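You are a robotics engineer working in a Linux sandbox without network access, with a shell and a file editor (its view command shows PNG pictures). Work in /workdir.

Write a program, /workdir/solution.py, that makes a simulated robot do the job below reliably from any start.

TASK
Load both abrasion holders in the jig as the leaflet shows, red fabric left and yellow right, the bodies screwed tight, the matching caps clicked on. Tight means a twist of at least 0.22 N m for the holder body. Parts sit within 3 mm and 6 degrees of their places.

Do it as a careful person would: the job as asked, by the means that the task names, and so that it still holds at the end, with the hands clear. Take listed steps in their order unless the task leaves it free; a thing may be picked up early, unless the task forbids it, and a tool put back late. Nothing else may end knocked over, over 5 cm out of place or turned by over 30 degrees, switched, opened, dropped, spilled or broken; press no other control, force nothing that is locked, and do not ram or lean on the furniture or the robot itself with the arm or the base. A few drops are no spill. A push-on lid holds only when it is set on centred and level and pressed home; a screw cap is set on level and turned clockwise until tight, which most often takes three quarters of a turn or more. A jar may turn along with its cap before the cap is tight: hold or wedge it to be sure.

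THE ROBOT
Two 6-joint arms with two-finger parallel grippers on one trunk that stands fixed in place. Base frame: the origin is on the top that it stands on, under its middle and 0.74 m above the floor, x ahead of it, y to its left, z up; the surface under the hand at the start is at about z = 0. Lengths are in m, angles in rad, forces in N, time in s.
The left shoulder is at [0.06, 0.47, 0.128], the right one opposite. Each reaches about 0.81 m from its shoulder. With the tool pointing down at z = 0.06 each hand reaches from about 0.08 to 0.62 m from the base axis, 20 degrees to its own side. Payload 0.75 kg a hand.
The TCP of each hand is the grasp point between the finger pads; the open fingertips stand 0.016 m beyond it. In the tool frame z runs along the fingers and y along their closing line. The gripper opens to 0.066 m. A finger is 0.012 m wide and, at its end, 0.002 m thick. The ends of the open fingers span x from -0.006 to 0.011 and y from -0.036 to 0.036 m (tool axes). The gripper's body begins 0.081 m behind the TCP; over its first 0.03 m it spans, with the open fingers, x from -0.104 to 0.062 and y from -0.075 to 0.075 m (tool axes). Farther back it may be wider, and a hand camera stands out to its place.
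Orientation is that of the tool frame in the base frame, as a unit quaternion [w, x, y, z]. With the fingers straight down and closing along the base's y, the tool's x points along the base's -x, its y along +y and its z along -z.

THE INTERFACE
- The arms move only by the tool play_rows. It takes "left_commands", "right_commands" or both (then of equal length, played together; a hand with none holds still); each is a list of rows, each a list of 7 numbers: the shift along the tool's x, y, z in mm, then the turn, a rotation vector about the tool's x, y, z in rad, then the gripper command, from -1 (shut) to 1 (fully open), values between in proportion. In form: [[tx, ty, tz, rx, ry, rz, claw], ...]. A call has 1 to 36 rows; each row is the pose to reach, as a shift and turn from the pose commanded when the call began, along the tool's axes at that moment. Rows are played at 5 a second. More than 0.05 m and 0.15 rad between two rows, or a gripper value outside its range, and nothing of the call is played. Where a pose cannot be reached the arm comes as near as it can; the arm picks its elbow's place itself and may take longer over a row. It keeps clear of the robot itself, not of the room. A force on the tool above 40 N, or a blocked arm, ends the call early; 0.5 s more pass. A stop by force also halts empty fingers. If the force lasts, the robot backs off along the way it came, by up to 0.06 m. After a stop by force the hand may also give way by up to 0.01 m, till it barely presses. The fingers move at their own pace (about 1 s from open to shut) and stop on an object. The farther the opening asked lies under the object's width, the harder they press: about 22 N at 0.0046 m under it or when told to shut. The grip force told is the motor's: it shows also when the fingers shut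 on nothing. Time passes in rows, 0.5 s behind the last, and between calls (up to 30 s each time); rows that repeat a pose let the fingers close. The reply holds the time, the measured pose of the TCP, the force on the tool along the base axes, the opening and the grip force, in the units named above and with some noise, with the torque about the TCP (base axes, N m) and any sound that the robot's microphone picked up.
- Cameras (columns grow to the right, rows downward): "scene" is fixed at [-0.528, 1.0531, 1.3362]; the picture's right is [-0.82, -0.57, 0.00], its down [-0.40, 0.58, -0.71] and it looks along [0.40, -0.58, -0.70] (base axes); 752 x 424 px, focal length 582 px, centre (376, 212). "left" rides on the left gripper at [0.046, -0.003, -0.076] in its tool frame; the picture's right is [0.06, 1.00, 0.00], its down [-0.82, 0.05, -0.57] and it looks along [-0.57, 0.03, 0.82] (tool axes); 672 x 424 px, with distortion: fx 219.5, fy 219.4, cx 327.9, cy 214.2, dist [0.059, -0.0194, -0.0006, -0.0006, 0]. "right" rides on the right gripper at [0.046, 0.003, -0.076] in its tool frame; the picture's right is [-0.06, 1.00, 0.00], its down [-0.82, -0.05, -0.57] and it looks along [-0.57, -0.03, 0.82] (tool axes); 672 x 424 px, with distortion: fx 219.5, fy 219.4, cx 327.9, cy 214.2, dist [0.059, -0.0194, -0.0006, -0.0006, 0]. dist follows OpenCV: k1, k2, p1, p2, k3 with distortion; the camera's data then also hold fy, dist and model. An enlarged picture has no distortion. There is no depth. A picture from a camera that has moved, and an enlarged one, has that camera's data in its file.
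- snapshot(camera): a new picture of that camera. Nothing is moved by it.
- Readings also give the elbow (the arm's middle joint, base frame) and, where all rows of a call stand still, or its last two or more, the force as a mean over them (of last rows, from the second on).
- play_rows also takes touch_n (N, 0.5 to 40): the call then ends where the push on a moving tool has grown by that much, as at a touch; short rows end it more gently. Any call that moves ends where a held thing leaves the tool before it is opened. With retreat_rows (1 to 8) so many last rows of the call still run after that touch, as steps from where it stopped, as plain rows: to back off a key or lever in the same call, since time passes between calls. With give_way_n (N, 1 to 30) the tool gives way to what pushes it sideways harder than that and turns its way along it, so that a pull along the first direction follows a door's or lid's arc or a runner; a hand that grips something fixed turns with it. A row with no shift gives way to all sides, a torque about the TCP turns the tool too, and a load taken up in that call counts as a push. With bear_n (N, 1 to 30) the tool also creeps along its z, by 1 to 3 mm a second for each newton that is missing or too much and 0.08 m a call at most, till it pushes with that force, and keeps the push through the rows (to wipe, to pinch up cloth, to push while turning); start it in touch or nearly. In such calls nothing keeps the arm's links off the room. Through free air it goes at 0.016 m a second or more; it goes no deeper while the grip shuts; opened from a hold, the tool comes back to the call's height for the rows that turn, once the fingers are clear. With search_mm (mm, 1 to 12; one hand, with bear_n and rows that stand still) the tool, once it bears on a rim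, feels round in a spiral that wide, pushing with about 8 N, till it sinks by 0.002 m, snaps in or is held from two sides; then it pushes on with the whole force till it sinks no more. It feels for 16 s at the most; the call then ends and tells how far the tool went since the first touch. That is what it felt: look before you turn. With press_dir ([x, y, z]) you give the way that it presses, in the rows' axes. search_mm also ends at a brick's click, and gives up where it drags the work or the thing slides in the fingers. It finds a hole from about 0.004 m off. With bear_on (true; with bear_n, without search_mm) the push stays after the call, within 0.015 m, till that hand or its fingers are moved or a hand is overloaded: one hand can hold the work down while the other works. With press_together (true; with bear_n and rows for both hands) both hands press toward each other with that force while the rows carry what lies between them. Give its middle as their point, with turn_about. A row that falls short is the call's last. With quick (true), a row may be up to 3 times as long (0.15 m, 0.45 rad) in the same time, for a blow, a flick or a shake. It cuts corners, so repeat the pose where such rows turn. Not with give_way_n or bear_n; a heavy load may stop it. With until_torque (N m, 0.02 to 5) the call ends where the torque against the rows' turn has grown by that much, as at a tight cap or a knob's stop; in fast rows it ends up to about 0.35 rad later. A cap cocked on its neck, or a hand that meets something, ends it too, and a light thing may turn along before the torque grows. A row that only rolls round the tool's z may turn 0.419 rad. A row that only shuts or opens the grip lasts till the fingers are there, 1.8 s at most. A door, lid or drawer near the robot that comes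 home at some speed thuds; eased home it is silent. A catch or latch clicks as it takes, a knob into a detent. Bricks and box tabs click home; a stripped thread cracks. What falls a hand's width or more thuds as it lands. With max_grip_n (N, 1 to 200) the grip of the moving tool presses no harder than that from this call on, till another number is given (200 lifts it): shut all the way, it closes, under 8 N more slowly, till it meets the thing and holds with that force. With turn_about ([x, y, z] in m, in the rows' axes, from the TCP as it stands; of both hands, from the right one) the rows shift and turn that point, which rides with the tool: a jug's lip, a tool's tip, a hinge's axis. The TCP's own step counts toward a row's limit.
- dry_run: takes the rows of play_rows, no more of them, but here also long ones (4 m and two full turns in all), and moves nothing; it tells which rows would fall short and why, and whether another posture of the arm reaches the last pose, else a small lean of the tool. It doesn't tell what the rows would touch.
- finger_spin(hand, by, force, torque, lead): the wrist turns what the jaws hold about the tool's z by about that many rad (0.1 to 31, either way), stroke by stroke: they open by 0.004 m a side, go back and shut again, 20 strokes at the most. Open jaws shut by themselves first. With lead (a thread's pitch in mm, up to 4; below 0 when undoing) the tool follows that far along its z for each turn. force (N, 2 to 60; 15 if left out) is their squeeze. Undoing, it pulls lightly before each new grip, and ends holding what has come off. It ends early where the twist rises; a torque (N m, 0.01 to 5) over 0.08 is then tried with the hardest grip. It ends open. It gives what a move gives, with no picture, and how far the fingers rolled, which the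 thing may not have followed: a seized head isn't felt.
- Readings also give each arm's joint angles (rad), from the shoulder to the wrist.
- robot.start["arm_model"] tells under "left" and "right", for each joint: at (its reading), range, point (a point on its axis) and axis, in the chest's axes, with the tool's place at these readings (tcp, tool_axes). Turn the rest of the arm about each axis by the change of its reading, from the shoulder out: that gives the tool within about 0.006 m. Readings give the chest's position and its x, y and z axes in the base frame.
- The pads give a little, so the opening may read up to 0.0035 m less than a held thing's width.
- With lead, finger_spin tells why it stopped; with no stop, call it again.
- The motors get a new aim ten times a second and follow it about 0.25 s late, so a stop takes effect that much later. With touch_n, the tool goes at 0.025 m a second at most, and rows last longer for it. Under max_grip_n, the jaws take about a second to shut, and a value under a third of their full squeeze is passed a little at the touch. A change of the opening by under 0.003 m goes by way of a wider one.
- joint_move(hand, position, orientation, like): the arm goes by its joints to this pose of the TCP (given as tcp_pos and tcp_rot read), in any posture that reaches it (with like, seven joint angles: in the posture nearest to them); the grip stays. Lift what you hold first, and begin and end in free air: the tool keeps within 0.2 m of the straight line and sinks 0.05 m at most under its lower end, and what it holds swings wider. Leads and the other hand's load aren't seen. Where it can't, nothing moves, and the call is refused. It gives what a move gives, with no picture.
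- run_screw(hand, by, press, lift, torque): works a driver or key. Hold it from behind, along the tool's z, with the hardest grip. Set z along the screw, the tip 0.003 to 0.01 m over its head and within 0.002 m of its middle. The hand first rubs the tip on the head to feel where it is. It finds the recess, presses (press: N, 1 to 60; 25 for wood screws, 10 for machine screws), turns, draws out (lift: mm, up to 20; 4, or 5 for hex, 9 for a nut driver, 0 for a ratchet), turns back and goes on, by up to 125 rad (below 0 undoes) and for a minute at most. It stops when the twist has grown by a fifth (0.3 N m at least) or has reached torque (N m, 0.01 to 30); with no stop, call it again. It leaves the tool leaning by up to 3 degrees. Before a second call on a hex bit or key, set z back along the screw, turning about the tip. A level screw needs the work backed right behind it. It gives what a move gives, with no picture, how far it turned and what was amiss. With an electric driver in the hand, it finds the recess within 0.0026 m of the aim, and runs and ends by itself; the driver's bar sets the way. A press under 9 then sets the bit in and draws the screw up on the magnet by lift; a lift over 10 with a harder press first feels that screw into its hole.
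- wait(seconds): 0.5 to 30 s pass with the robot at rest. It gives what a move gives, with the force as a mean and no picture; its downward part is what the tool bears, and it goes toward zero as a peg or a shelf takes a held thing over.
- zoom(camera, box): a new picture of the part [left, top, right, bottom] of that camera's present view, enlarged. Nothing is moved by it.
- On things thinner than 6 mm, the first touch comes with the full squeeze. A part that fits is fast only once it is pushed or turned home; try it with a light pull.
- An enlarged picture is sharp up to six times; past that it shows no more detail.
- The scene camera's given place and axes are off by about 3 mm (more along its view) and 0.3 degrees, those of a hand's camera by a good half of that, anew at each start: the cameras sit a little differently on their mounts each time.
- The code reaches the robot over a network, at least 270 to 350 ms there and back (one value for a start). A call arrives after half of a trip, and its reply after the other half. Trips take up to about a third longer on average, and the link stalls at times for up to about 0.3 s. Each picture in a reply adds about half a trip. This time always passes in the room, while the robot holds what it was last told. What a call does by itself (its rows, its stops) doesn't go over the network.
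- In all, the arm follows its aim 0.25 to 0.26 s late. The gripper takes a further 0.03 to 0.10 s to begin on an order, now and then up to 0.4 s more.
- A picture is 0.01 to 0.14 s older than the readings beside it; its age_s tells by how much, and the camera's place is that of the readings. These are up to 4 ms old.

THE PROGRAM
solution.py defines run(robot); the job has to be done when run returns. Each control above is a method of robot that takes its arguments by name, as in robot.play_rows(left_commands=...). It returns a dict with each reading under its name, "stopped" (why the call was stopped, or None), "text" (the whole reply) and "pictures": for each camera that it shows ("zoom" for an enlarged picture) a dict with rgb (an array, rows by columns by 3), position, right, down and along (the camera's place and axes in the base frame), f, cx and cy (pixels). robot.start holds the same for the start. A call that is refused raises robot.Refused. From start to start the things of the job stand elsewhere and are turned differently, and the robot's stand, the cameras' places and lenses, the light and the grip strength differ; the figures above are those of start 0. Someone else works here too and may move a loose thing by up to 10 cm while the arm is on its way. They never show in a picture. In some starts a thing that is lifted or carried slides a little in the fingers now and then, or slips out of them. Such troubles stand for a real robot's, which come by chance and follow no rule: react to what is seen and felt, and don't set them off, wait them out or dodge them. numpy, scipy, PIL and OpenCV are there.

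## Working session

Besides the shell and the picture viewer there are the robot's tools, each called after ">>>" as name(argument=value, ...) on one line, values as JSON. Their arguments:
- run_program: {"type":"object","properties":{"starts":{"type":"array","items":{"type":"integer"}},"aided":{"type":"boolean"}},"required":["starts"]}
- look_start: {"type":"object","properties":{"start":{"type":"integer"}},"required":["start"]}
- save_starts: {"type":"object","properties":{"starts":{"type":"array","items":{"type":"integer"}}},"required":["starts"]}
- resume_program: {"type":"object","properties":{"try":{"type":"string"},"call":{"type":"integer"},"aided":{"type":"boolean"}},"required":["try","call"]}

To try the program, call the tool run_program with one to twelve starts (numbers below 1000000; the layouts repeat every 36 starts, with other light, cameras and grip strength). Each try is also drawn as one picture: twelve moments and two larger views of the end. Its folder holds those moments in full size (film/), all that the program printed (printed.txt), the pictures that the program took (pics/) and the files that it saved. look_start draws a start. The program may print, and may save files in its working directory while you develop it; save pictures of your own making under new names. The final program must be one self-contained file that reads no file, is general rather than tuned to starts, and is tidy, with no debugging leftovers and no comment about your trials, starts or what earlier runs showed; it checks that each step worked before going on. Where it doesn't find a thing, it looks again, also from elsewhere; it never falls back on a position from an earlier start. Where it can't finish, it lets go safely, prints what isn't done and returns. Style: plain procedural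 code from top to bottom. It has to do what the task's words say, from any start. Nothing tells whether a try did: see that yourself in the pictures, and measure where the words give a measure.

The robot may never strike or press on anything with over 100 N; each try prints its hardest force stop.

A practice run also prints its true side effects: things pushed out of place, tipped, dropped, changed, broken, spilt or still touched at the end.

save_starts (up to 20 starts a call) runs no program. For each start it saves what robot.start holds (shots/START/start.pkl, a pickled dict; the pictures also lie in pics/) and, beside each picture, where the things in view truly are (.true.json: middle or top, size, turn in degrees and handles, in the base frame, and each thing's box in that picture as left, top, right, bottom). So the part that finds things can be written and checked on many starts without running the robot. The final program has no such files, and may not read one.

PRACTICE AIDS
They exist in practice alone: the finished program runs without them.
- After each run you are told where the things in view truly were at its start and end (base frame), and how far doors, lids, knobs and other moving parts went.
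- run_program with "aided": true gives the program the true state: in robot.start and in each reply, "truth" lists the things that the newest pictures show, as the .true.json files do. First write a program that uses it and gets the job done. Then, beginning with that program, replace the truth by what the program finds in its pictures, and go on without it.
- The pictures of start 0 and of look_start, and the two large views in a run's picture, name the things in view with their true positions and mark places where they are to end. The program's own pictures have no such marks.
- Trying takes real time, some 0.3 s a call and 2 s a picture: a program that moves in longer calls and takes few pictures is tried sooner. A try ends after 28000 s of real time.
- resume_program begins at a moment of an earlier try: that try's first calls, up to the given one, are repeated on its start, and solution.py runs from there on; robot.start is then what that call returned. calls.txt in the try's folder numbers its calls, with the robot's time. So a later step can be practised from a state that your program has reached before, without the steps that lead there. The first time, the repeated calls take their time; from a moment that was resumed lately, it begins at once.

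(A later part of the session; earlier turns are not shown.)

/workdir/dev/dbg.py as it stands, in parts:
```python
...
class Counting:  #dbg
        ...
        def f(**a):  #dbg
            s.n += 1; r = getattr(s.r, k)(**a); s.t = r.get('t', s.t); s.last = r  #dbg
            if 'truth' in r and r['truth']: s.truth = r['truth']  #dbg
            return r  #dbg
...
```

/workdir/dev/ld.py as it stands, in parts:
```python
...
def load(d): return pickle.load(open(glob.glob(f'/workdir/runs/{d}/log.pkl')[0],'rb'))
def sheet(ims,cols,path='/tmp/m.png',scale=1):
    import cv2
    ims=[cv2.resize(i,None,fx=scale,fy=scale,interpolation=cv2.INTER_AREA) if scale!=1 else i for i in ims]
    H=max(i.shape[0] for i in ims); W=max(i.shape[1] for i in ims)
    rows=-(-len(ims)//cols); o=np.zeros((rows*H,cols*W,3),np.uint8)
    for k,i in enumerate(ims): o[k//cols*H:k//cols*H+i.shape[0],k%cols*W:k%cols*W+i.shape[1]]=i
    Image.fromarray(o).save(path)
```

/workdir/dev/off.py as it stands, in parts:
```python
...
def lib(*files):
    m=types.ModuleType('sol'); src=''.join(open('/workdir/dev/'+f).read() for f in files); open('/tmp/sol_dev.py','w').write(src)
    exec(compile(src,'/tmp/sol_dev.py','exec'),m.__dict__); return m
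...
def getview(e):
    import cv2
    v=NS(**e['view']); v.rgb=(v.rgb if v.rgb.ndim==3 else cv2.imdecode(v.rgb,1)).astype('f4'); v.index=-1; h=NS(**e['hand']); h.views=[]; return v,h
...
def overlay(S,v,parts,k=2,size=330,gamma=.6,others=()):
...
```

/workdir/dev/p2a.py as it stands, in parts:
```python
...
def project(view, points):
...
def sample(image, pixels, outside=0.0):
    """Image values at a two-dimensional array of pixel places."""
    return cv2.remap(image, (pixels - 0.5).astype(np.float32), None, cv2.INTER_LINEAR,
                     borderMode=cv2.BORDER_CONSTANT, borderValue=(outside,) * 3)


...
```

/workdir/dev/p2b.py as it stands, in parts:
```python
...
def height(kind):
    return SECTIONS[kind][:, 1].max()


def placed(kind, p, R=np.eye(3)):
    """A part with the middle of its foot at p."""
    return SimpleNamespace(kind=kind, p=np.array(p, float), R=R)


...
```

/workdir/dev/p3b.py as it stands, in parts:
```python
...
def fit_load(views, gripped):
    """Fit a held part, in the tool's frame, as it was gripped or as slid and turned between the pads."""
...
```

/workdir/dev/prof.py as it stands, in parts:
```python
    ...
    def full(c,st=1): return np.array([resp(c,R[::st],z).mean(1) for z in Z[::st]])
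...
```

```bash
cd /workdir/dev; for s in 72 73 75 77 78 80; do echo "-- $s"; grep -h "DROP\|^found\|^set in.*\(cap\|spindle\)" ../runs/026_start$s/notes.txt | cut -c1-170 | head -9; done; sed -n 1,213p p2b.py
```

```text
-- 72
!! DROP red cap [155.05 -26.8   50.44]
found red cap mat [163.44 -16.39   7.95] [0. 0. 1.] [([0.167, -0.012, 0.008], 0)]
set in right spindle 1 yaw -0.87 0.02 t 1135.9
set in right spindle -1 yaw 0.87 0.02 t 1201.0
!! DROP spindle [261.22 -93.89  73.97]
found spindle loose [ 214.38 -132.97   22.08] [-0.6  -0.7  -0.39] [([0.262, 0.01, 0.084], 0), ([0.218, -0.128, 0.023], 114)]
found spindle loose [567.39  -4.36  52.74] [-0.49 -0.51  0.7 ] []
found spindle loose [530.3   43.87  61.31] [-0.66 -0.65  0.38] []
found spindle loose [507.67   5.59  68.1 ] [-0.49  0.51  0.71] []
-- 73
!! DROP red cap [170.85  89.    60.61]
set in left spindle 1 yaw -0.87 0.0 t 1118.0
!! DROP spindle [371.04  93.42  76.25]
found spindle loose [352.24  43.45  15.47] [-0.43 -0.85 -0.29] [([0.343, 0.04, 0.019], 108), ([0.362, 0.034, 0.051], 0)]
set in left spindle 1 yaw -1.07 1.51 t 1237.3
-- 75
set in right spindle 1 yaw -0.87 0.01 t 1111.8
set in right spindle -1 yaw 0.87 0.01 t 1173.7
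set in right red cap 1 yaw -0.87 0.0 t 1320.4
!! DROP red cap [ 140.33 -346.49  156.11]
found red cap mat [ 140.1  -347.79    7.95] [0. 0. 1.] [([0.14, -0.326, 0.008], 0)]
set in right red cap 1 yaw -0.87 -0.0 t 1416.8
set in right yellow cap -1 yaw 0.87 0.0 t 1521.9
-- 77
set in right spindle 1 yaw -0.87 0.01 t 984.1
set in right spindle -1 yaw 0.87 0.01 t 1036.1
!! DROP spindle [303.52 -72.69  82.09]
set in right spindle -1 yaw 0.87 0.01 t 1204.0
set in right red cap 1 yaw -0.87 -0.0 t 1363.0
set in right yellow cap -1 yaw 0.87 0.0 t 1421.7
!! DROP yellow cap [168.43 -83.52 146.21]
found yellow cap mat [167.45 -84.79   7.95] [0. 0. 1.] [([0.263, 0.01, 0.128], 0), ([0.152, -0.099, 0.008], 0)]
set in right yellow cap -1 yaw 0.87 0.01 t 1506.9
-- 78
set in left spindle 1 yaw -0.87 0.0 t 1013.0
set in left spindle -1 yaw 0.87 -0.01 t 1061.3
!! DROP spindle [333.39  37.97  80.31]
found spindle loose [359.58  -7.22  24.74] [-0.29 -0.88  0.38] [([0.262, 0.11, 0.084], 0), ([0.362, -0.017, 0.026], 69)]
found spindle loose [ 130.79 -101.      7.49] [1.   0.01 0.03] [([0.132, -0.109, 0.009], 85)]
set in right spindle -1 yaw 1.2 1.52 t 1313.2
set in left red cap 1 yaw -0.87 -0.0 t 1479.0
!! DROP red cap [252.66  77.23 161.8 ]
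set in left red cap 1 yaw -0.87 0.0 t 1602.9
-- 80
set in right spindle 1 yaw -0.87 0.02 t 972.4
!! DROP spindle [322.88 -11.13  79.7 ]
found spindle loose [342.47 -14.59  49.83] [0.01 0.   1.  ] [([0.345, -0.01, 0.051], 0), ([0.362, -0.066, 0.051], 0)]
set in right spindle 1 yaw -0.87 0.01 t 1068.3
set in right spindle -1 yaw 0.87 0.02 t 1130.3
set in right red cap 1 yaw -0.87 0.0 t 1278.2
!! DROP yellow cap [147.71 -37.29  55.91]
found yellow cap mat [147.27 -37.64   7.95] [0. 0. 1.] [([0.262, 0.01, 0.128], 0), ([0.15, -0.034, 0.008], 0)]
set in right yellow cap -1 yaw 0.87 -0.0 t 1448.1


# ---------------------------------------------------------------- the parts in pictures

# Half section of each kind of part as (radius, height) in millimetres. The nut's base is a hexagon.
SECTIONS = {kind: np.array(corners) / 1000 for kind, corners in {
    "nut": [(14.3, 0), (25, 0), (25, 8), (22, 8), (22, 13), (20.4, 13.9), (19.6, 13), (19.6, 2.4), (14.3, 2)],
    "fabric": [(0, 0.3), (18.9, 0.3), (18.9, 1.8), (0, 1.8)],
    "foam": [(0, 0.4), (18.9, 0.4), (18.9, 3.9), (0, 3.9)],
    "insert": [(0, 0.4), (19.1, 0.4), (19.1, 5.7), (18.25, 6.7), (6, 6.7), (6, 16.4), (4.65, 18.4), (0, 18.4)],
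    "body": [(5.1, 1.4), (25.7, 1.4), (25.7, 15.3), (10.9, 16.1), (10.9, 40.4), (6.1, 41), (5.1, 39.9)],
    "spindle": [(0, 0), (4.95, 0), (4.95, 49.5), (8.9, 49.5), (8.9, 53), (4.9, 54.3), (4.9, 90.4), (3.8, 92.2), (0, 92.2)],
    "weight": [(5.35, 0.9), (25.85, 0.9), (25.85, 22.5), (24.85, 23.6), (6.35, 23.6), (5.35, 22.5)],
    "cap": [(5, 0.1), (8.85, 0.1), (8.85, 14.2), (7.85, 15.9), (0, 15.9), (0, 10), (5, 10)],
}.items()}
RASTERS = {kind: cv2.erode(cv2.fillPoly(np.zeros((960, 280), np.float32), [np.int32(section * 1e4 + [0, 5])], 1),
                           np.ones((5, 5))) for kind, section in SECTIONS.items()}


def radius(kind):
    return 0.029 if kind == "nut" else SECTIONS[kind][:, 0].max()


def height(kind):
    return SECTIONS[kind][:, 1].max()


def placed(kind, p, R=np.eye(3)):
    """A part with the middle of its foot at p."""
    return SimpleNamespace(kind=kind, p=np.array(p, float), R=R)


def is_inside(solid, points):
    local = (points - solid.p) @ solid.R
    r = np.hypot(local[..., 0], local[..., 1])
    if solid.kind == "nut":
        flats = np.abs(local[..., :2] @ np.array([[1, 0.5, -0.5], [0, 0.866, 0.866]])).max(-1)
        r = np.where(r > 0.023, np.maximum(flats, 0.023), r)
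    return sample(RASTERS[solid.kind], np.stack([r * 1e4 + 0.5, local[..., 2] * 1e4 + 5.5], -1)) > 0.5


def is_hidden(points, eye, solids):
    rays = points[:, None] + unit(eye - points)[:, None] * (0.0006 + 0.11 * np.linspace(0, 1, 90) ** 1.7)[:, None]
    return np.any([is_inside(solid, rays).any(1) for solid in solids], 0)


def part_edges(part, eye, others=(), count=None):
    """The edges of a part that show from eye: points, at most count of them, and tangents in the part's own frame."""
    section, local = SECTIONS[part.kind], (eye - part.p) @ part.R
    points, tangents = [], []

    def add_line(a, b, spacing):
        count = max(3, int(np.linalg.norm(b - a) / spacing))
        points.append(a + (b - a) * ((np.arange(count) + 0.8) / (count + 0.6))[:, None])
        tangents.append(np.tile(unit(b - a), (count, 1)))

    for (r, z), (next_r, next_z) in zip(section, np.roll(section, -1, 0)):
        if part.kind == "nut" and r == 0.025:
            corners = np.c_[hexagon(r), np.full(6, z)]
            for a, b in zip(corners, np.roll(corners, -1, 0)):
                add_line(a, b, 0.002)
        elif r > 0:
            angles = np.linspace(0, 2 * np.pi, max(32, int(r * 2200)), endpoint=False)
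            points.append(np.c_[r * np.cos(angles), r * np.sin(angles), np.full_like(angles, z)])
            tangents.append(np.c_[-np.sin(angles), np.cos(angles), 0 * angles])
            if next_r == r and next_z > z + 0.005 and np.hypot(*local[:2]) > r:
                for sign in (1, -1):
                    angle = np.arctan2(local[1], local[0]) + sign * np.arccos(r / np.hypot(*local[:2]))
                    add_line(*np.array([[r * np.cos(angle), r * np.sin(angle), level] for level in (z, next_z)]), 0.004)
    points, tangents = np.concatenate(points), np.concatenate(tangents)
    if count is not None:
        some = np.linspace(0, len(points) - 1, 2 * count).astype(int)
        points, tangents = points[some], tangents[some]
    shown = np.flatnonzero(~is_hidden(part.p + points @ part.R.T, eye, [part, *others]))
    if count is not None and len(shown) > count:
        shown = shown[np.linspace(0, len(shown) - 1, count).astype(int)]
    return points[shown], tangents[shown]


def prepare(view):
    """Add to a view what the fits need: its tones, what the fingers hide, and its colours against the mat's."""
    if hasattr(view, "tones"):
        return
    view.tones = cv2.GaussianBlur(np.log(view.rgb + 15), (0, 0), 0.7)
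    view.hidden = finger_mask(view)
    light = view.tones[..., 1]
    red, blue = view.tones[..., 0] - light, view.tones[..., 2] - light
    mat = (view.hidden == 0) & (red < -0.09) & (blue < -0.01)
    if mat.sum() < 500:
        mat = view.hidden == 0
    light, red, blue = (channel - np.median(channel[mat][::7]) for channel in (light, red, blue))

    def ramp(values, zero, one):
        return np.clip((values - zero) / (one - zero), 0, 1)

    grey = ramp(red, 0.06, 0.13) * ramp(red, 0.5, 0.4) * ramp(blue, -0.18, -0.08) * ramp(blue, 0.4, 0.3)
    view.brass = ramp(view.tones[..., 0] - view.tones[..., 2], 0.15, 0.45)
    view.colours = {"red": ramp(red, 0.45, 0.7),
                    "yellow": ramp(blue, -0.08, -0.2) * ramp(red, 0.04, 0.12) * ramp(red, 0.75, 0.6),
                    "pale": grey * ramp(light, -0.5, -0.25),
                    "black": np.maximum(grey * ramp(light, 0.5, 0.0), ramp(light, -0.4, -0.7) * ramp(red, 0.5, 0.4))}


def free_edges(view, part, others, floor):
    """The part's edges that show in the view: points in the part's frame, and tangents in the world."""
    prepare(view)
    points, tangents = part_edges(part, view.p, others)
    world = part.p + points @ part.R.T
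    pixels = project(view, world)
    free = in_picture(view, pixels) & (world[:, 2] > floor)
    if free.any():
        free &= sample(view.hidden, pixels[None])[0] < 0.1
    return points[free], tangents[free] @ part.R.T


def centre(part):
    return part.p + part.R[:, 2] * height(part.kind) / 2


def pixels_per_metre(view, part):
    return view.focus[0] / max((centre(part) - view.p) @ view.R[:, 2], 0.05)


def edge_matches(views, part, others, floor):
    """How well the pictures bear out each of the part's edge points at this pose, from 0 to 1."""
    matches = []
    for view in views:
        points, tangents = free_edges(view, part, others, floor)
        if len(points):
            leeway = max(0.5, np.round(0.0005 * pixels_per_metre(view, part)) / 2)
            offsets, steps = edge_profiles(view, view.tones, part.p + points @ part.R.T, tangents, tangents,
                                           3 * leeway + 0.5)[2:]
            strength = np.linalg.norm(steps, axis=2)
            on_edge = strength[:, np.abs(offsets) <= leeway].max(1)
            matches += list(np.minimum(on_edge / 0.25, 1) * (on_edge / (strength.max(1) + 1e-6)) ** 2)
    return matches


def turn_of_flats(views, nut):
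    """By how much a nut has to be turned about its axis for its hexagon to match the brass in the pictures."""
    def match(yaw):
        total = 0.0
        for view in views:
            points, _, normals = prism_outline(hexagon(0.025, yaw), 0, 0.008, (view.p - nut.p) @ nut.R, spacing=0.002)
            sides = points + normals * np.array([-0.0012, -0.0005, 0.0005, 0.0012])[:, None, None]
            pixels = project(view, nut.p + sides @ nut.R.T)
            total += ([1, 1, -1, -1] @ sample(view.brass, pixels) * (sample(view.hidden, pixels) < 0.1).all(0)).sum()
        return total

    rough = max(np.arange(-10, 10) * np.pi / 60, key=match)
    return max(rough + np.arange(-4, 5) * 0.01, key=match)


def fit_part(views, part, spread, search, others=(), axes=np.eye(3), pivot=None, floor=-1.0):
    """Fit a part's edges to the pictures, starting from its pose. The result also holds its support.

    spread is how far it may have shifted along, and turned about, the columns of axes; the shifts are
    searched as far as search. What lies under the level floor is taken to be hidden.
    """
    pivot = centre(part) if pivot is None else pivot
    spread = np.maximum(spread, 1e-6)
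    x, spin = np.zeros(6), np.eye(3)
    scale = np.mean([pixels_per_metre(view, part) for view in views])

    def moved(x):
        R = turn(axes @ x[3:])
        return placed(part.kind, pivot + R @ (part.p - pivot) + axes @ x[:3], R @ part.R @ spin)

    def profiles(x, width):
        start, edges, strengths = moved(x), [], []
        for view in views:
            points, tangents = free_edges(view, start, others, floor)
            if len(points):
                pixels, across, offsets, steps = edge_profiles(view, view.tones, start.p + points @ start.R.T,
                                                               tangents, tangents, width)
                edges.append((view, points, pixels, across))
                strengths.append(np.linalg.norm(steps, axis=2))
        if sum(map(len, strengths)) < 15:
            raise Trouble("a part is out of sight")

        def shifts(x):
            at = moved(x)
            return np.concatenate([((project(view, at.p + points @ at.R.T) - pixels) * across).sum(1)
                                   for view, points, pixels, across in edges])

        return offsets, np.concatenate(strengths), shifts

    try:
        for reach in (search, search / 3):
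            offsets, strength, shifts = profiles(x, int(np.clip(1.8 * reach * scale, 3, 120)))
            slope = np.stack([shifts(x + 1e-4 * np.eye(6)[i]) / 1e-4 for i in range(3)])
            strength = cv2.GaussianBlur(np.minimum(strength, 0.35), (0, 1), max(0.5, reach * scale / 7))
            counts = np.minimum(3 * spread[:3] / reach, 1) * [12, 12, 6]
            grid = np.stack(np.meshgrid(*[np.arange(-int(n), int(n) + 1) * reach / 12 for n in counts]), -1).reshape(-1, 3)
            columns = np.clip(np.rint((grid @ slope - offsets[0]) * 2).astype(int), 0, len(offsets) - 1)
            scores = strength[np.arange(len(strength)), columns].mean(1)
            x[:3] += grid[(scores * (1 - 0.02 * (((x[:3] + grid) / spread[:3]) ** 2).sum(1))).argmax()]
        if part.kind == "nut":
            spin = turn(UP * turn_of_flats(views, moved(x)))
        for width in (0.0009, 0.0006, 0.0004):
            width = max(1.5, np.round(width * scale * 2) / 2)
            offsets, strength, shifts = profiles(x, width)
            offset, peak = peaks(offsets, strength, np.exp(-(offsets[1:-1] / width) ** 2))
            x = robust_fit(lambda x: (shifts(x) - offset)[peak > 0.07], spread, x, width / 3, 2)[0]
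    except Trouble:
        x = np.zeros(6)
    fitted = moved(x)
    matches = edge_matches(views, fitted, others, floor)
    fitted.support, fitted.edges = np.mean(matches) if len(matches) >= 15 else 0.0, len(matches)
    fitted.x = x  #dbg
    for view in views:  #dbg
        if view.index >= 0: LOG[view.index].setdefault('fits', []).append(dict(start=placed(part.kind, part.p, part.R), fit=fitted, pose=(view.p, view.R), tool=view.tool, args=(spread, search, [placed(o.kind, o.p, o.R) for o in others], axes, pivot, floor)))  #dbg
    return fitted
```

```bash
cd /workdir/dev; python show.py 026_start72 534 537 540 526; cp /tmp/m.png /tmp/a.png; python show.py 026_start79 557 560 563 548; cp /tmp/m.png /tmp/b.png;  grep -n "   held\|   seen" ../runs/026_start78/notes.txt | sed -n '/seen 621/,+3p' | cut -c1-100; python - <<'EOF'
from off import *
L=load('026_start78')['log']
print([(i,e['view']['focus'][0].round()) for i,e in enumerate(L) if 'view' in e and 575<i<640])
EOF
```

```text
582:   seen 621 red cap 0.73 [0.59 0.04 0.69] [0. 0. 1.]
592:   held 631 cap 0.63 0.63 [ 6.38  0.72 -3.9 ] 0.03
597:   held 634 cap 0.61 0.55 [ 0.13 -0.03 -0.2 ] 0.03
611:   held 647 cap 0.78 0.8 [-14.57  -0.12   9.11] -0.02
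[(586, np.float64(220.0)), (588, np.float64(220.0)), (590, np.float64(220.0)), (593, np.float64(220.0)), (594, np.float64(668.0)), (596, np.float64(220.0)), (597, np.float64(664.0)), (599, np.float64(220.0)), (600, np.float64(666.0)), (603, np.float64(220.0)), (605, np.float64(220.0)), (607, np.float64(220.0)), (609, np.float64(220.0)), (612, np.float64(220.0)), (614, np.float64(220.0)), (616, np.float64(220.0)), (618, np.float64(220.0)), (621, np.float64(220.0)), (628, np.float64(220.0)), (629, np.float64(660.0)), (631, np.float64(660.0)), (633, np.float64(220.0)), (634, np.float64(661.0))]
```

```bash
cd /workdir/dev; python show.py 026_start78 594 597 621 629 ; cp /tmp/m.png /tmp/c.png; python - <<'EOF'
import cv2,numpy as np
ims=[cv2.imread(f'/tmp/{n}.png') for n in 'abc']; cv2.imwrite('/tmp/m.png',np.vstack(ims))
EOF
grep -A12 "DROP red cap" ../runs/026_start78/notes.txt | grep spot | cut -c1-150
```

```text
   spot [586, 588, 590] red cap [361.5   95.41  21.7 ] [ 0.55 -0.02 -0.83] score 0.45 0.75 0.0 0.57 8
   spot [586, 588, 590] red cap [360.53  95.93  22.11] [ 0.46  0.02 -0.89] score 0.45 0.75 0.0 0.58 5
   spot [586, 588, 590] red cap [360.81  96.66  22.56] [ 0.53  0.13 -0.84] score 0.44 0.74 0.0 0.57 11
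```

View /tmp/m.png

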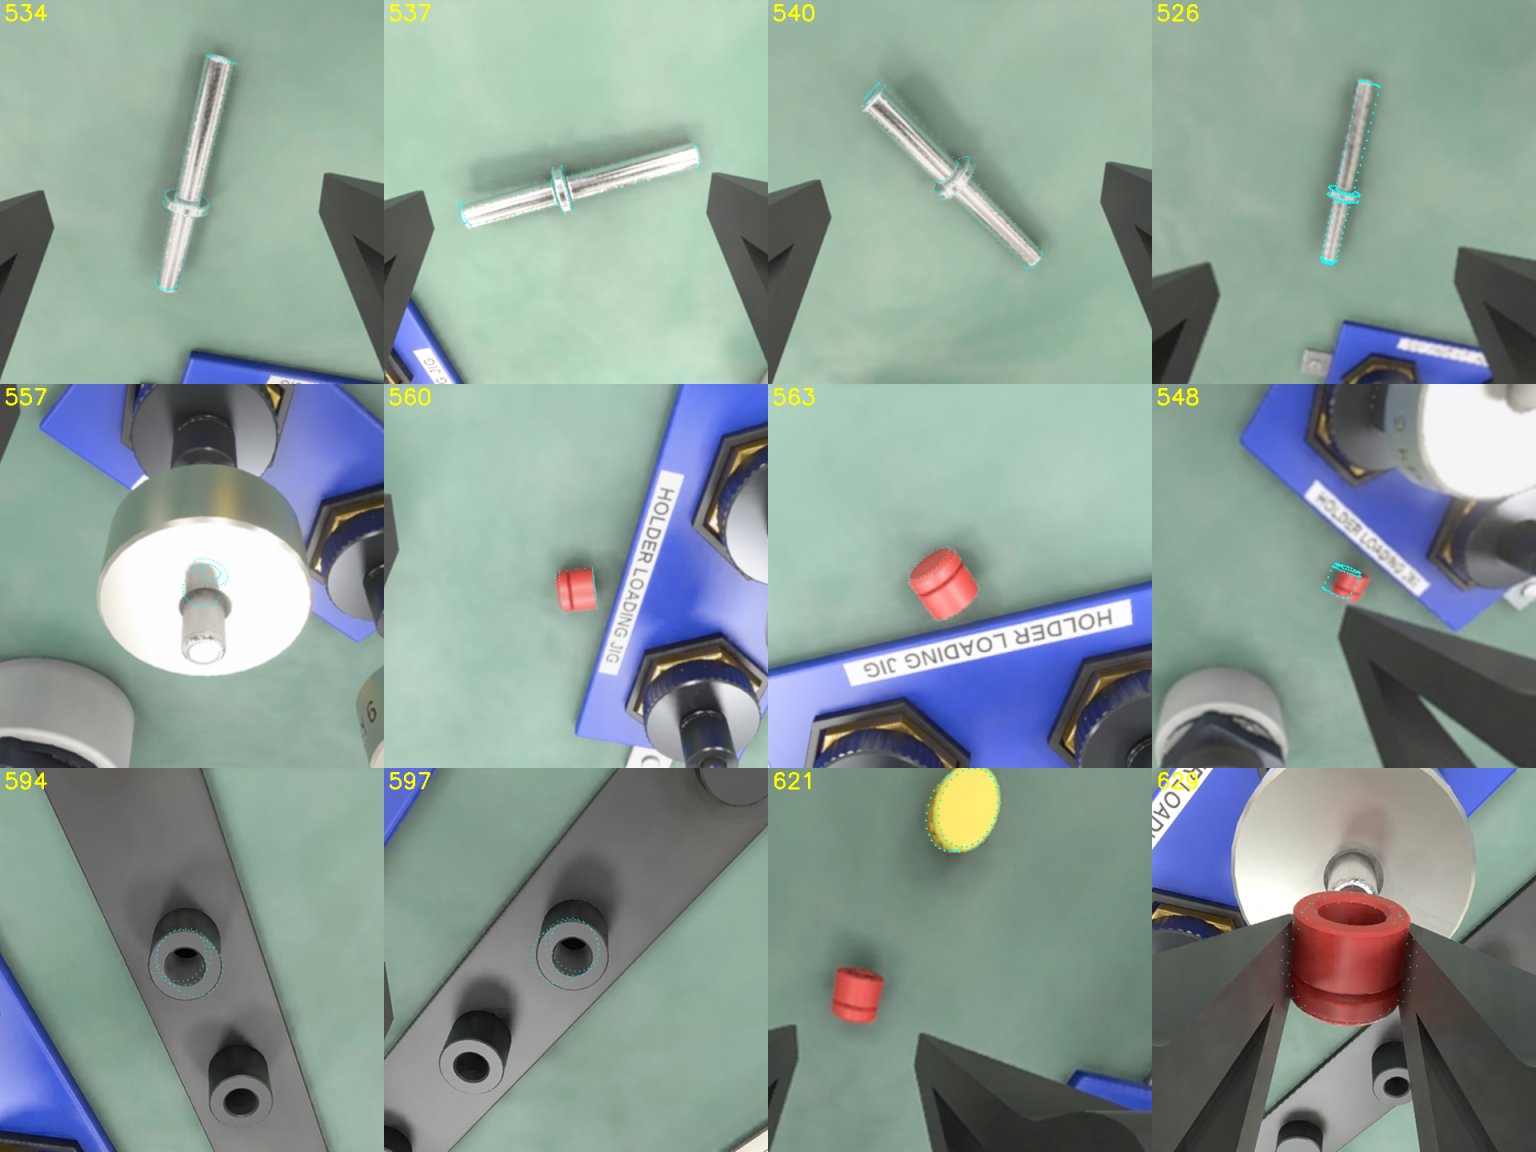

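```bash
cd /workdir/dev; cat > t21.py <<'EOF'
from off import *
import cv2
S=lib('p1.py','p2a.py','p2b.py')
ims=[]
for run in ('026_start77','026_start80'):
    L=load(run)['log']
    es=[e for e in L if 'held' in e and e['held'].kind=='cap']
    for e in (es[0],es[-1]):
        v,h=getview(e); f=e['fits'][-1]; v.p,v.R=f['pose']; part=e['held']
        eye=(v.p-part.p)@part.R; a0=np.arctan2(eye[1],eye[0]); zs=np.arange(-1,17,.25)
        g=v.rgb.sum(2)
        prof=[S.sample(g,S.project(v,part.p+np.c_[8.85*np.cos(a0+np.linspace(-.5,.5,9)),8.85*np.sin(a0+np.linspace(-.5,.5,9)),np.full(9,z)]/1000@part.R.T)[None]).mean() for z in zs]
        print(run,round(part.support,2),' '.join(f'{z:g}:{p:.0f}' for z,p in zip(zs,prof) if 8.5<z<13))
        ims.append(cv2.resize(overlay(S,v,[part],k=1,size=150,gamma=.8),None,fx=1.3,fy=1.3))
sheet(ims,4)
# rack spindle supports
for run in ('026_start72','026_start73','026_start75','026_start78','026_start79'):
    L=load(run)['log']; rows=[]
    for i,e in enumerate(L):
        fs=[(round(float(f['start'].p[1]),3),round(float(f['fit'].support),2)) for f in e.get('fits',[]) if f['fit'].kind=='spindle' and f['args'][1]==.002 and f['args'][5]==.03]
        if fs: rows.append((i,fs))
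    print(run,rows[:14])
EOF
python t21.py 2>&1 | cut -c1-700
```

```text
026_start77 0.98 8.75:410 9:407 9.25:402 9.5:396 9.75:393 10:390 10.25:386 10.5:402 10.75:448 11:490 11.25:468 11.5:424 11.75:399 12:399 12.25:401 12.5:401 12.75:400
026_start77 0.92 8.75:576 9:572 9.25:571 9.5:570 9.75:568 10:567 10.25:570 10.5:581 10.75:590 11:591 11.25:584 11.5:582 11.75:578 12:576 12.25:576 12.5:576 12.75:576
026_start80 0.94 8.75:481 9:475 9.25:467 9.5:462 9.75:459 10:455 10.25:450 10.5:469 10.75:520 11:560 11.25:532 11.5:484 11.75:466 12:470 12.25:473 12.5:472 12.75:473
026_start80 0.85 8.75:640 9:636 9.25:634 9.5:631 9.75:629 10:628 10.25:630 10.5:636 10.75:650 11:657 11.25:652 11.5:647 11.75:644 12:642 12.25:642 12.5:642 12.75:641
026_start72 [(5, [(-0.018, 0.67), (-0.07, 0.0)]), (13, [(-0.07, 0.74)]), (563, [(-0.018, 0.0), (-0.07, 0.0), (-0.018, 0.0), (-0.07, 0.0)]), (565, [(-0.018, 0.0), (-0.07, 0.0), (-0.018, 0.0), (-0.07, 0.0)]), (567, [(-0.018, 0.16), (-0.07, 0.22), (-0.018, 0.16), (-0.07, 0.22)]), (569, [(-0.018, 0.21), (-0.07, 0.45), (-0.018, 0.21), (-0.07, 0.45)]), (572, [(-0.018, 0.0), (-0.07, 0.0), (-0.018, 0.0), (-0.07, 0.0)]), (574, [(-0.018, 0.0), (-0.07, 0.0), (-0.018, 0.0), (-0.07, 0.0)]), (576, [(-0.018, 0.17), (-0.07, 0.2), (-0.018, 0.17), (-0.07, 0.2)]), (578, [(-0.018, 0.48), (-0.07, 0.0), (-0.018, 0.48), (-0.07, 0.0)]), (580, [(-0.018, 0.76), (-0.07, 0.0)]), (582, [(-0.07, 0.0)]), (584, [(-0.07, 0.
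026_start73 [(5, [(0.09, 0.61), (0.038, 0.0)]), (13, [(0.038, 0.75)]), (445, [(0.09, 0.0), (0.038, 0.0)]), (447, [(0.09, 0.0), (0.038, 0.0)]), (449, [(0.09, 0.89), (0.038, 0.84)])]
026_start75 [(5, [(-0.036, 0.59), (-0.088, 0.0)]), (13, [(-0.036, 0.0), (-0.088, 0.8)]), (16, [(-0.036, 0.0)]), (24, [(-0.036, 0.63)]), (48, [(-0.036, 0.0), (-0.088, 0.0)]), (50, [(-0.036, 0.0), (-0.088, 0.0)]), (52, [(-0.036, 0.67), (-0.088, 0.7)])]
026_start78 [(5, [(0.096, 0.57), (0.044, 0.0)]), (13, [(0.096, 0.0), (0.044, 0.71)]), (16, [(0.096, 0.0)]), (24, [(0.096, 0.67)])]
026_start79 [(5, [(0.051, 0.7), (-0.001, 0.0)]), (13, [(-0.001, 0.68)])]
```

View /tmp/m.png

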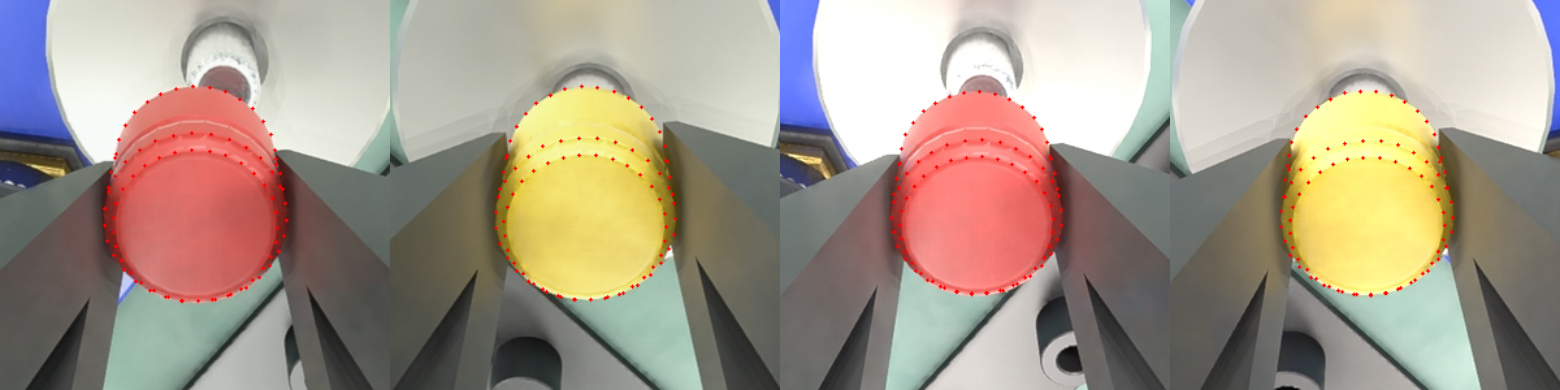

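```bash
cd /workdir/dev; cat > t22.py <<'EOF'
from off import *
S=lib('p1.py','p2a.py','p2b.py','p2c.py','p2d.py','p3a.py','p3b.py')
def flipped(part): return S.placed(part.kind,part.p+part.R[:,2]*S.height(part.kind),part.R*[1,-1,-1])
for run in sys.argv[1:]:
    try: L=load(run)['log']
    except Exception as x: print(run,x); continue
    out=[]
    for i,e in enumerate(L):
        if 'held' in e and e['held'].kind=='cap':
            v,h=getview(e); v.p,v.R=e['fits'][-1]['pose']; v.tool=(np.zeros(3),np.eye(3))
            a=S.fit_load([v],e['held']); b=S.fit_load([v],flipped(e['held']))
            out.append(f"{i}:{a.support:.2f}/{b.support:.2f}")
    print(run,' '.join(out[:12]))
EOF
python t22.py 026_start72 026_start73 026_start75 026_start77 026_start78 026_start80 023_start13 023_start16 023_start36 022_start4 022_start43
```

```text
026_start72 
026_start73 
026_start75 575:0.89/0.36 580:0.89/0.35 598:0.87/0.49 615:0.84/0.44 618:0.91/0.35
026_start77 583:0.98/0.38 586:0.98/0.37 592:0.97/0.36 640:0.95/0.39 644:0.93/0.37 649:0.95/0.37
026_start78 631:0.63/0.47 634:0.62/0.49 647:0.76/0.67 652:0.74/0.66 664:0.84/0.61 667:0.82/0.63 682:0.47/0.39 716:0.82/0.76 719:0.80/0.71 722:0.65/0.82 737:0.67/0.63 741:0.67/0.67
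026_start80 523:0.94/0.35 527:0.94/0.35 533:0.94/0.35 585:0.86/0.42 588:0.83/0.43
023_start13 551:0.90/0.41 713:0.86/0.38 718:0.87/0.37 736:0.97/0.39 740:0.96/0.37 745:0.97/0.37
023_start16 list index out of range
023_start36 692:0.89/0.38 696:0.89/0.39 702:0.89/0.39 718:0.96/0.39 737:0.98/0.39 742:0.98/0.38
022_start4 538:0.78/0.36 543:0.89/0.47 547:0.88/0.35 587:0.75/0.33 592:0.72/0.32 595:0.73/0.33
022_start43 650:0.87/0.40 668:0.86/0.36 673:0.87/0.39 676:0.88/0.37 695:0.96/0.39 700:0.93/0.37 703:0.92/0.38
```

```bash
cd /workdir/dev; cat > t23.py <<'EOF'
from off import *
import cv2
S=lib('p1.py','p2a.py','p2b.py','p2c.py','p2d.py','p3a.py','p3b.py')
def flipped(part): return S.placed(part.kind,part.p+part.R[:,2]*S.height(part.kind),part.R*[1,-1,-1])
L=load('026_start78')['log']; ims=[]
for i in (631,647,716,722):
    e=L[i]; v,h=getview(e); v.p,v.R=e['fits'][-1]['pose']; v.tool=(np.zeros(3),np.eye(3))
    b=S.fit_load([v],flipped(e['held']))
    ims.append(cv2.resize(overlay(S,v,[e['held'],b][::-1][:1],k=2,size=260,gamma=.7),None,fx=.75,fy=.75))
sheet(ims,4)
EOF
python t23.py
```

```text
(no output)
```

View /tmp/m.png

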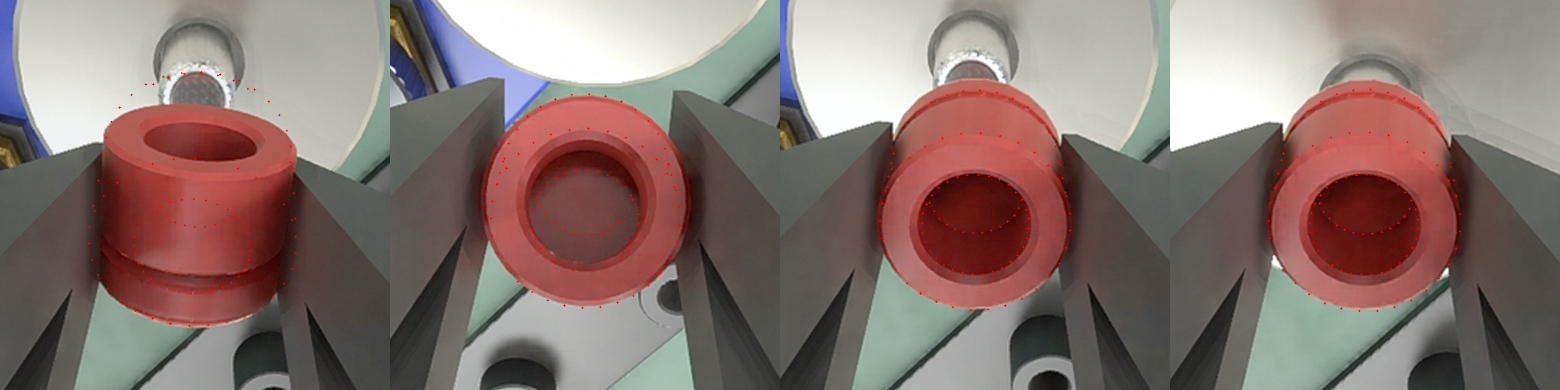

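```bash
cd /workdir/dev; cat t16.py; sed -n 1,93p p2c.py | grep -n "def \|^[A-Z_]* =" ; grep -n "def cover" -A16 p2a.py p2c.py | cut -d- -f3- | head -24; grep -n "def leaflet_points" -A10 p2c.py
```

```text
"""held benchmark on pairs: t16.py half nslides [kinds]"""
from off import *
import time
S=lib('p1.py','p2a.py','p2b.py','p2c.py','p2d.py','p3a.py','p3b.py')
S.K0,S.K1,S.K2,S.K3,S.K4,S.DEBUG_BOTH=.3,6,.3,.05,2,True
if os.environ.get('M'):
    fm=S.finger_mask; S.finger_mask=lambda v: fm(v,float(os.environ['M']))
HH=pickle.load(open('held19.pkl','rb')); rng=np.random.default_rng(0); E=[]
pairs=[(a,b) for a,b in zip(HH,HH[1:]) if a['run']==b['run'] and a['fit'].kind==b['fit'].kind and b['i']-a['i']<9 and a['tool'][0][2]-b['tool'][0][2]>.006 and abs(S.leaning(a['tool'][1])-S.leaning(b['tool'][1]))<.1]
def tv(o):
    v,h=getview(o['e']); p,R=o['tool']; v.p,v.R,v.tool=(o['pose'][0]-p)@R,R.T@o['pose'][1],(np.zeros(3),np.eye(3)); S.prepare(v); return v
kinds=sys.argv[3:]
for a,b in [q for q in pairs if not kinds or q[0]['fit'].kind in kinds][int(sys.argv[1])::2]:
    kind=a['fit'].kind; V=[tv(a),tv(b)]; c=np.mean([(o['centre']-o['tool'][0])@o['tool'][1] for o in(a,b)],0)
    for slide in [0]+[1]*int(sys.argv[2]):
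        g=a['gripped']
        if slide:
            d=rng.uniform(-1,1,3)*[.008,0,.0005 if kind in S.DISCS else .005]; A=S.turn([0,rng.normal()*.1,0]); pv=np.array([.004,0,S.TIP]); g=S.placed(kind,pv+A@(g.p-pv)+d,A@g.R)
        t0=time.process_time(); f=S.fit_load(V,g); dt=time.process_time()-t0
        row=dict(run=a['run'],i=a['i'],kind=kind,slide=slide,dt=dt)
        for nm,x in(('slid',f),('close',f.close)):
            tl=np.mean([np.degrees(np.arccos((o['tool'][1]@x.R)[2,2]))-o['t']['tilt'] for o in(a,b)])
            row[nm]=np.r_[(S.centre(x)-c)*1000,tl,x.support,x.merit]
        E.append(row)
pickle.dump(E,open(f'/tmp/E{sys.argv[1]}.pkl','wb'))
5:TABLE = (-0.08, 0.62, -0.6, 0.6)            # the part of the table that is searched: x from, to, y from, to
6:RACK = 0.10                                 # the rack behind the middle of the jig
7:RACK_TOP = 0.005
8:PEDESTALS = (0.165, 0.095, -0.095, -0.165)  # along the rack
10:SOCKETS = (0.026, -0.026)
11:LEAFLET = np.array([0.21, 0.12, 0.27])      # half its width, how far its top leans back, its height
14:LOOKS = {
27:def colour_of(part):
31:def ring_kernel(ring, cell):
38:def leaflet_points(leaflet, across, up):
45:def find_leaflet(views, jig):
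70:def cover(view, shapes):
81:def tiers(part):
88:def part_shapes(parts):
p2c.py:70:def cover(view, shapes):
    """Where these shapes, each given by its corners, hide the view."""
    mask = np.zeros(view.rgb.shape[:2], np.float32)
    for shape in shapes:
        local = (shape - view.p) @ view.R
        shape = shape[local[:, 2] > 0.3 * np.linalg.norm(local, axis=1)]
        if len(shape) > 2:
            cv2.fillConvexPoly(mask, cv2.convexHull(project(view, shape).astype(np.int32)), 1)
    return mask


def tiers(part):
    """A part as a stack of cylinders: radius and height of each."""
    section = SECTIONS[part.kind]
    return [(radius(part.kind) if r == section[:, 0].max() else r, section[section[:, 0] >= r, 1].max())
            for r in np.unique(section[section[:, 0] > 0.004, 0])]

38:def leaflet_points(leaflet, across, up):
39-    """Points of the leaflet's face; across runs from -1 to 1 and up from 0 to 1."""
40-    x, y, yaw = leaflet
41-    local = np.stack(np.broadcast_arrays(up * LEAFLET[1], across * LEAFLET[0], up * LEAFLET[2]), -1)
42-    return [x, y, 0] + local @ turn(UP * yaw).T
43-
44-
45-def find_leaflet(views, jig):
46-    """Middle and heading of the leaflet's foot: a long pale edge behind the rack. None if there is none."""
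47-    area, cell = (jig[0] + RACK - 0.1, 0.8, -0.5, 0.5), 0.004
48-    pale = seen = 1e-6
```

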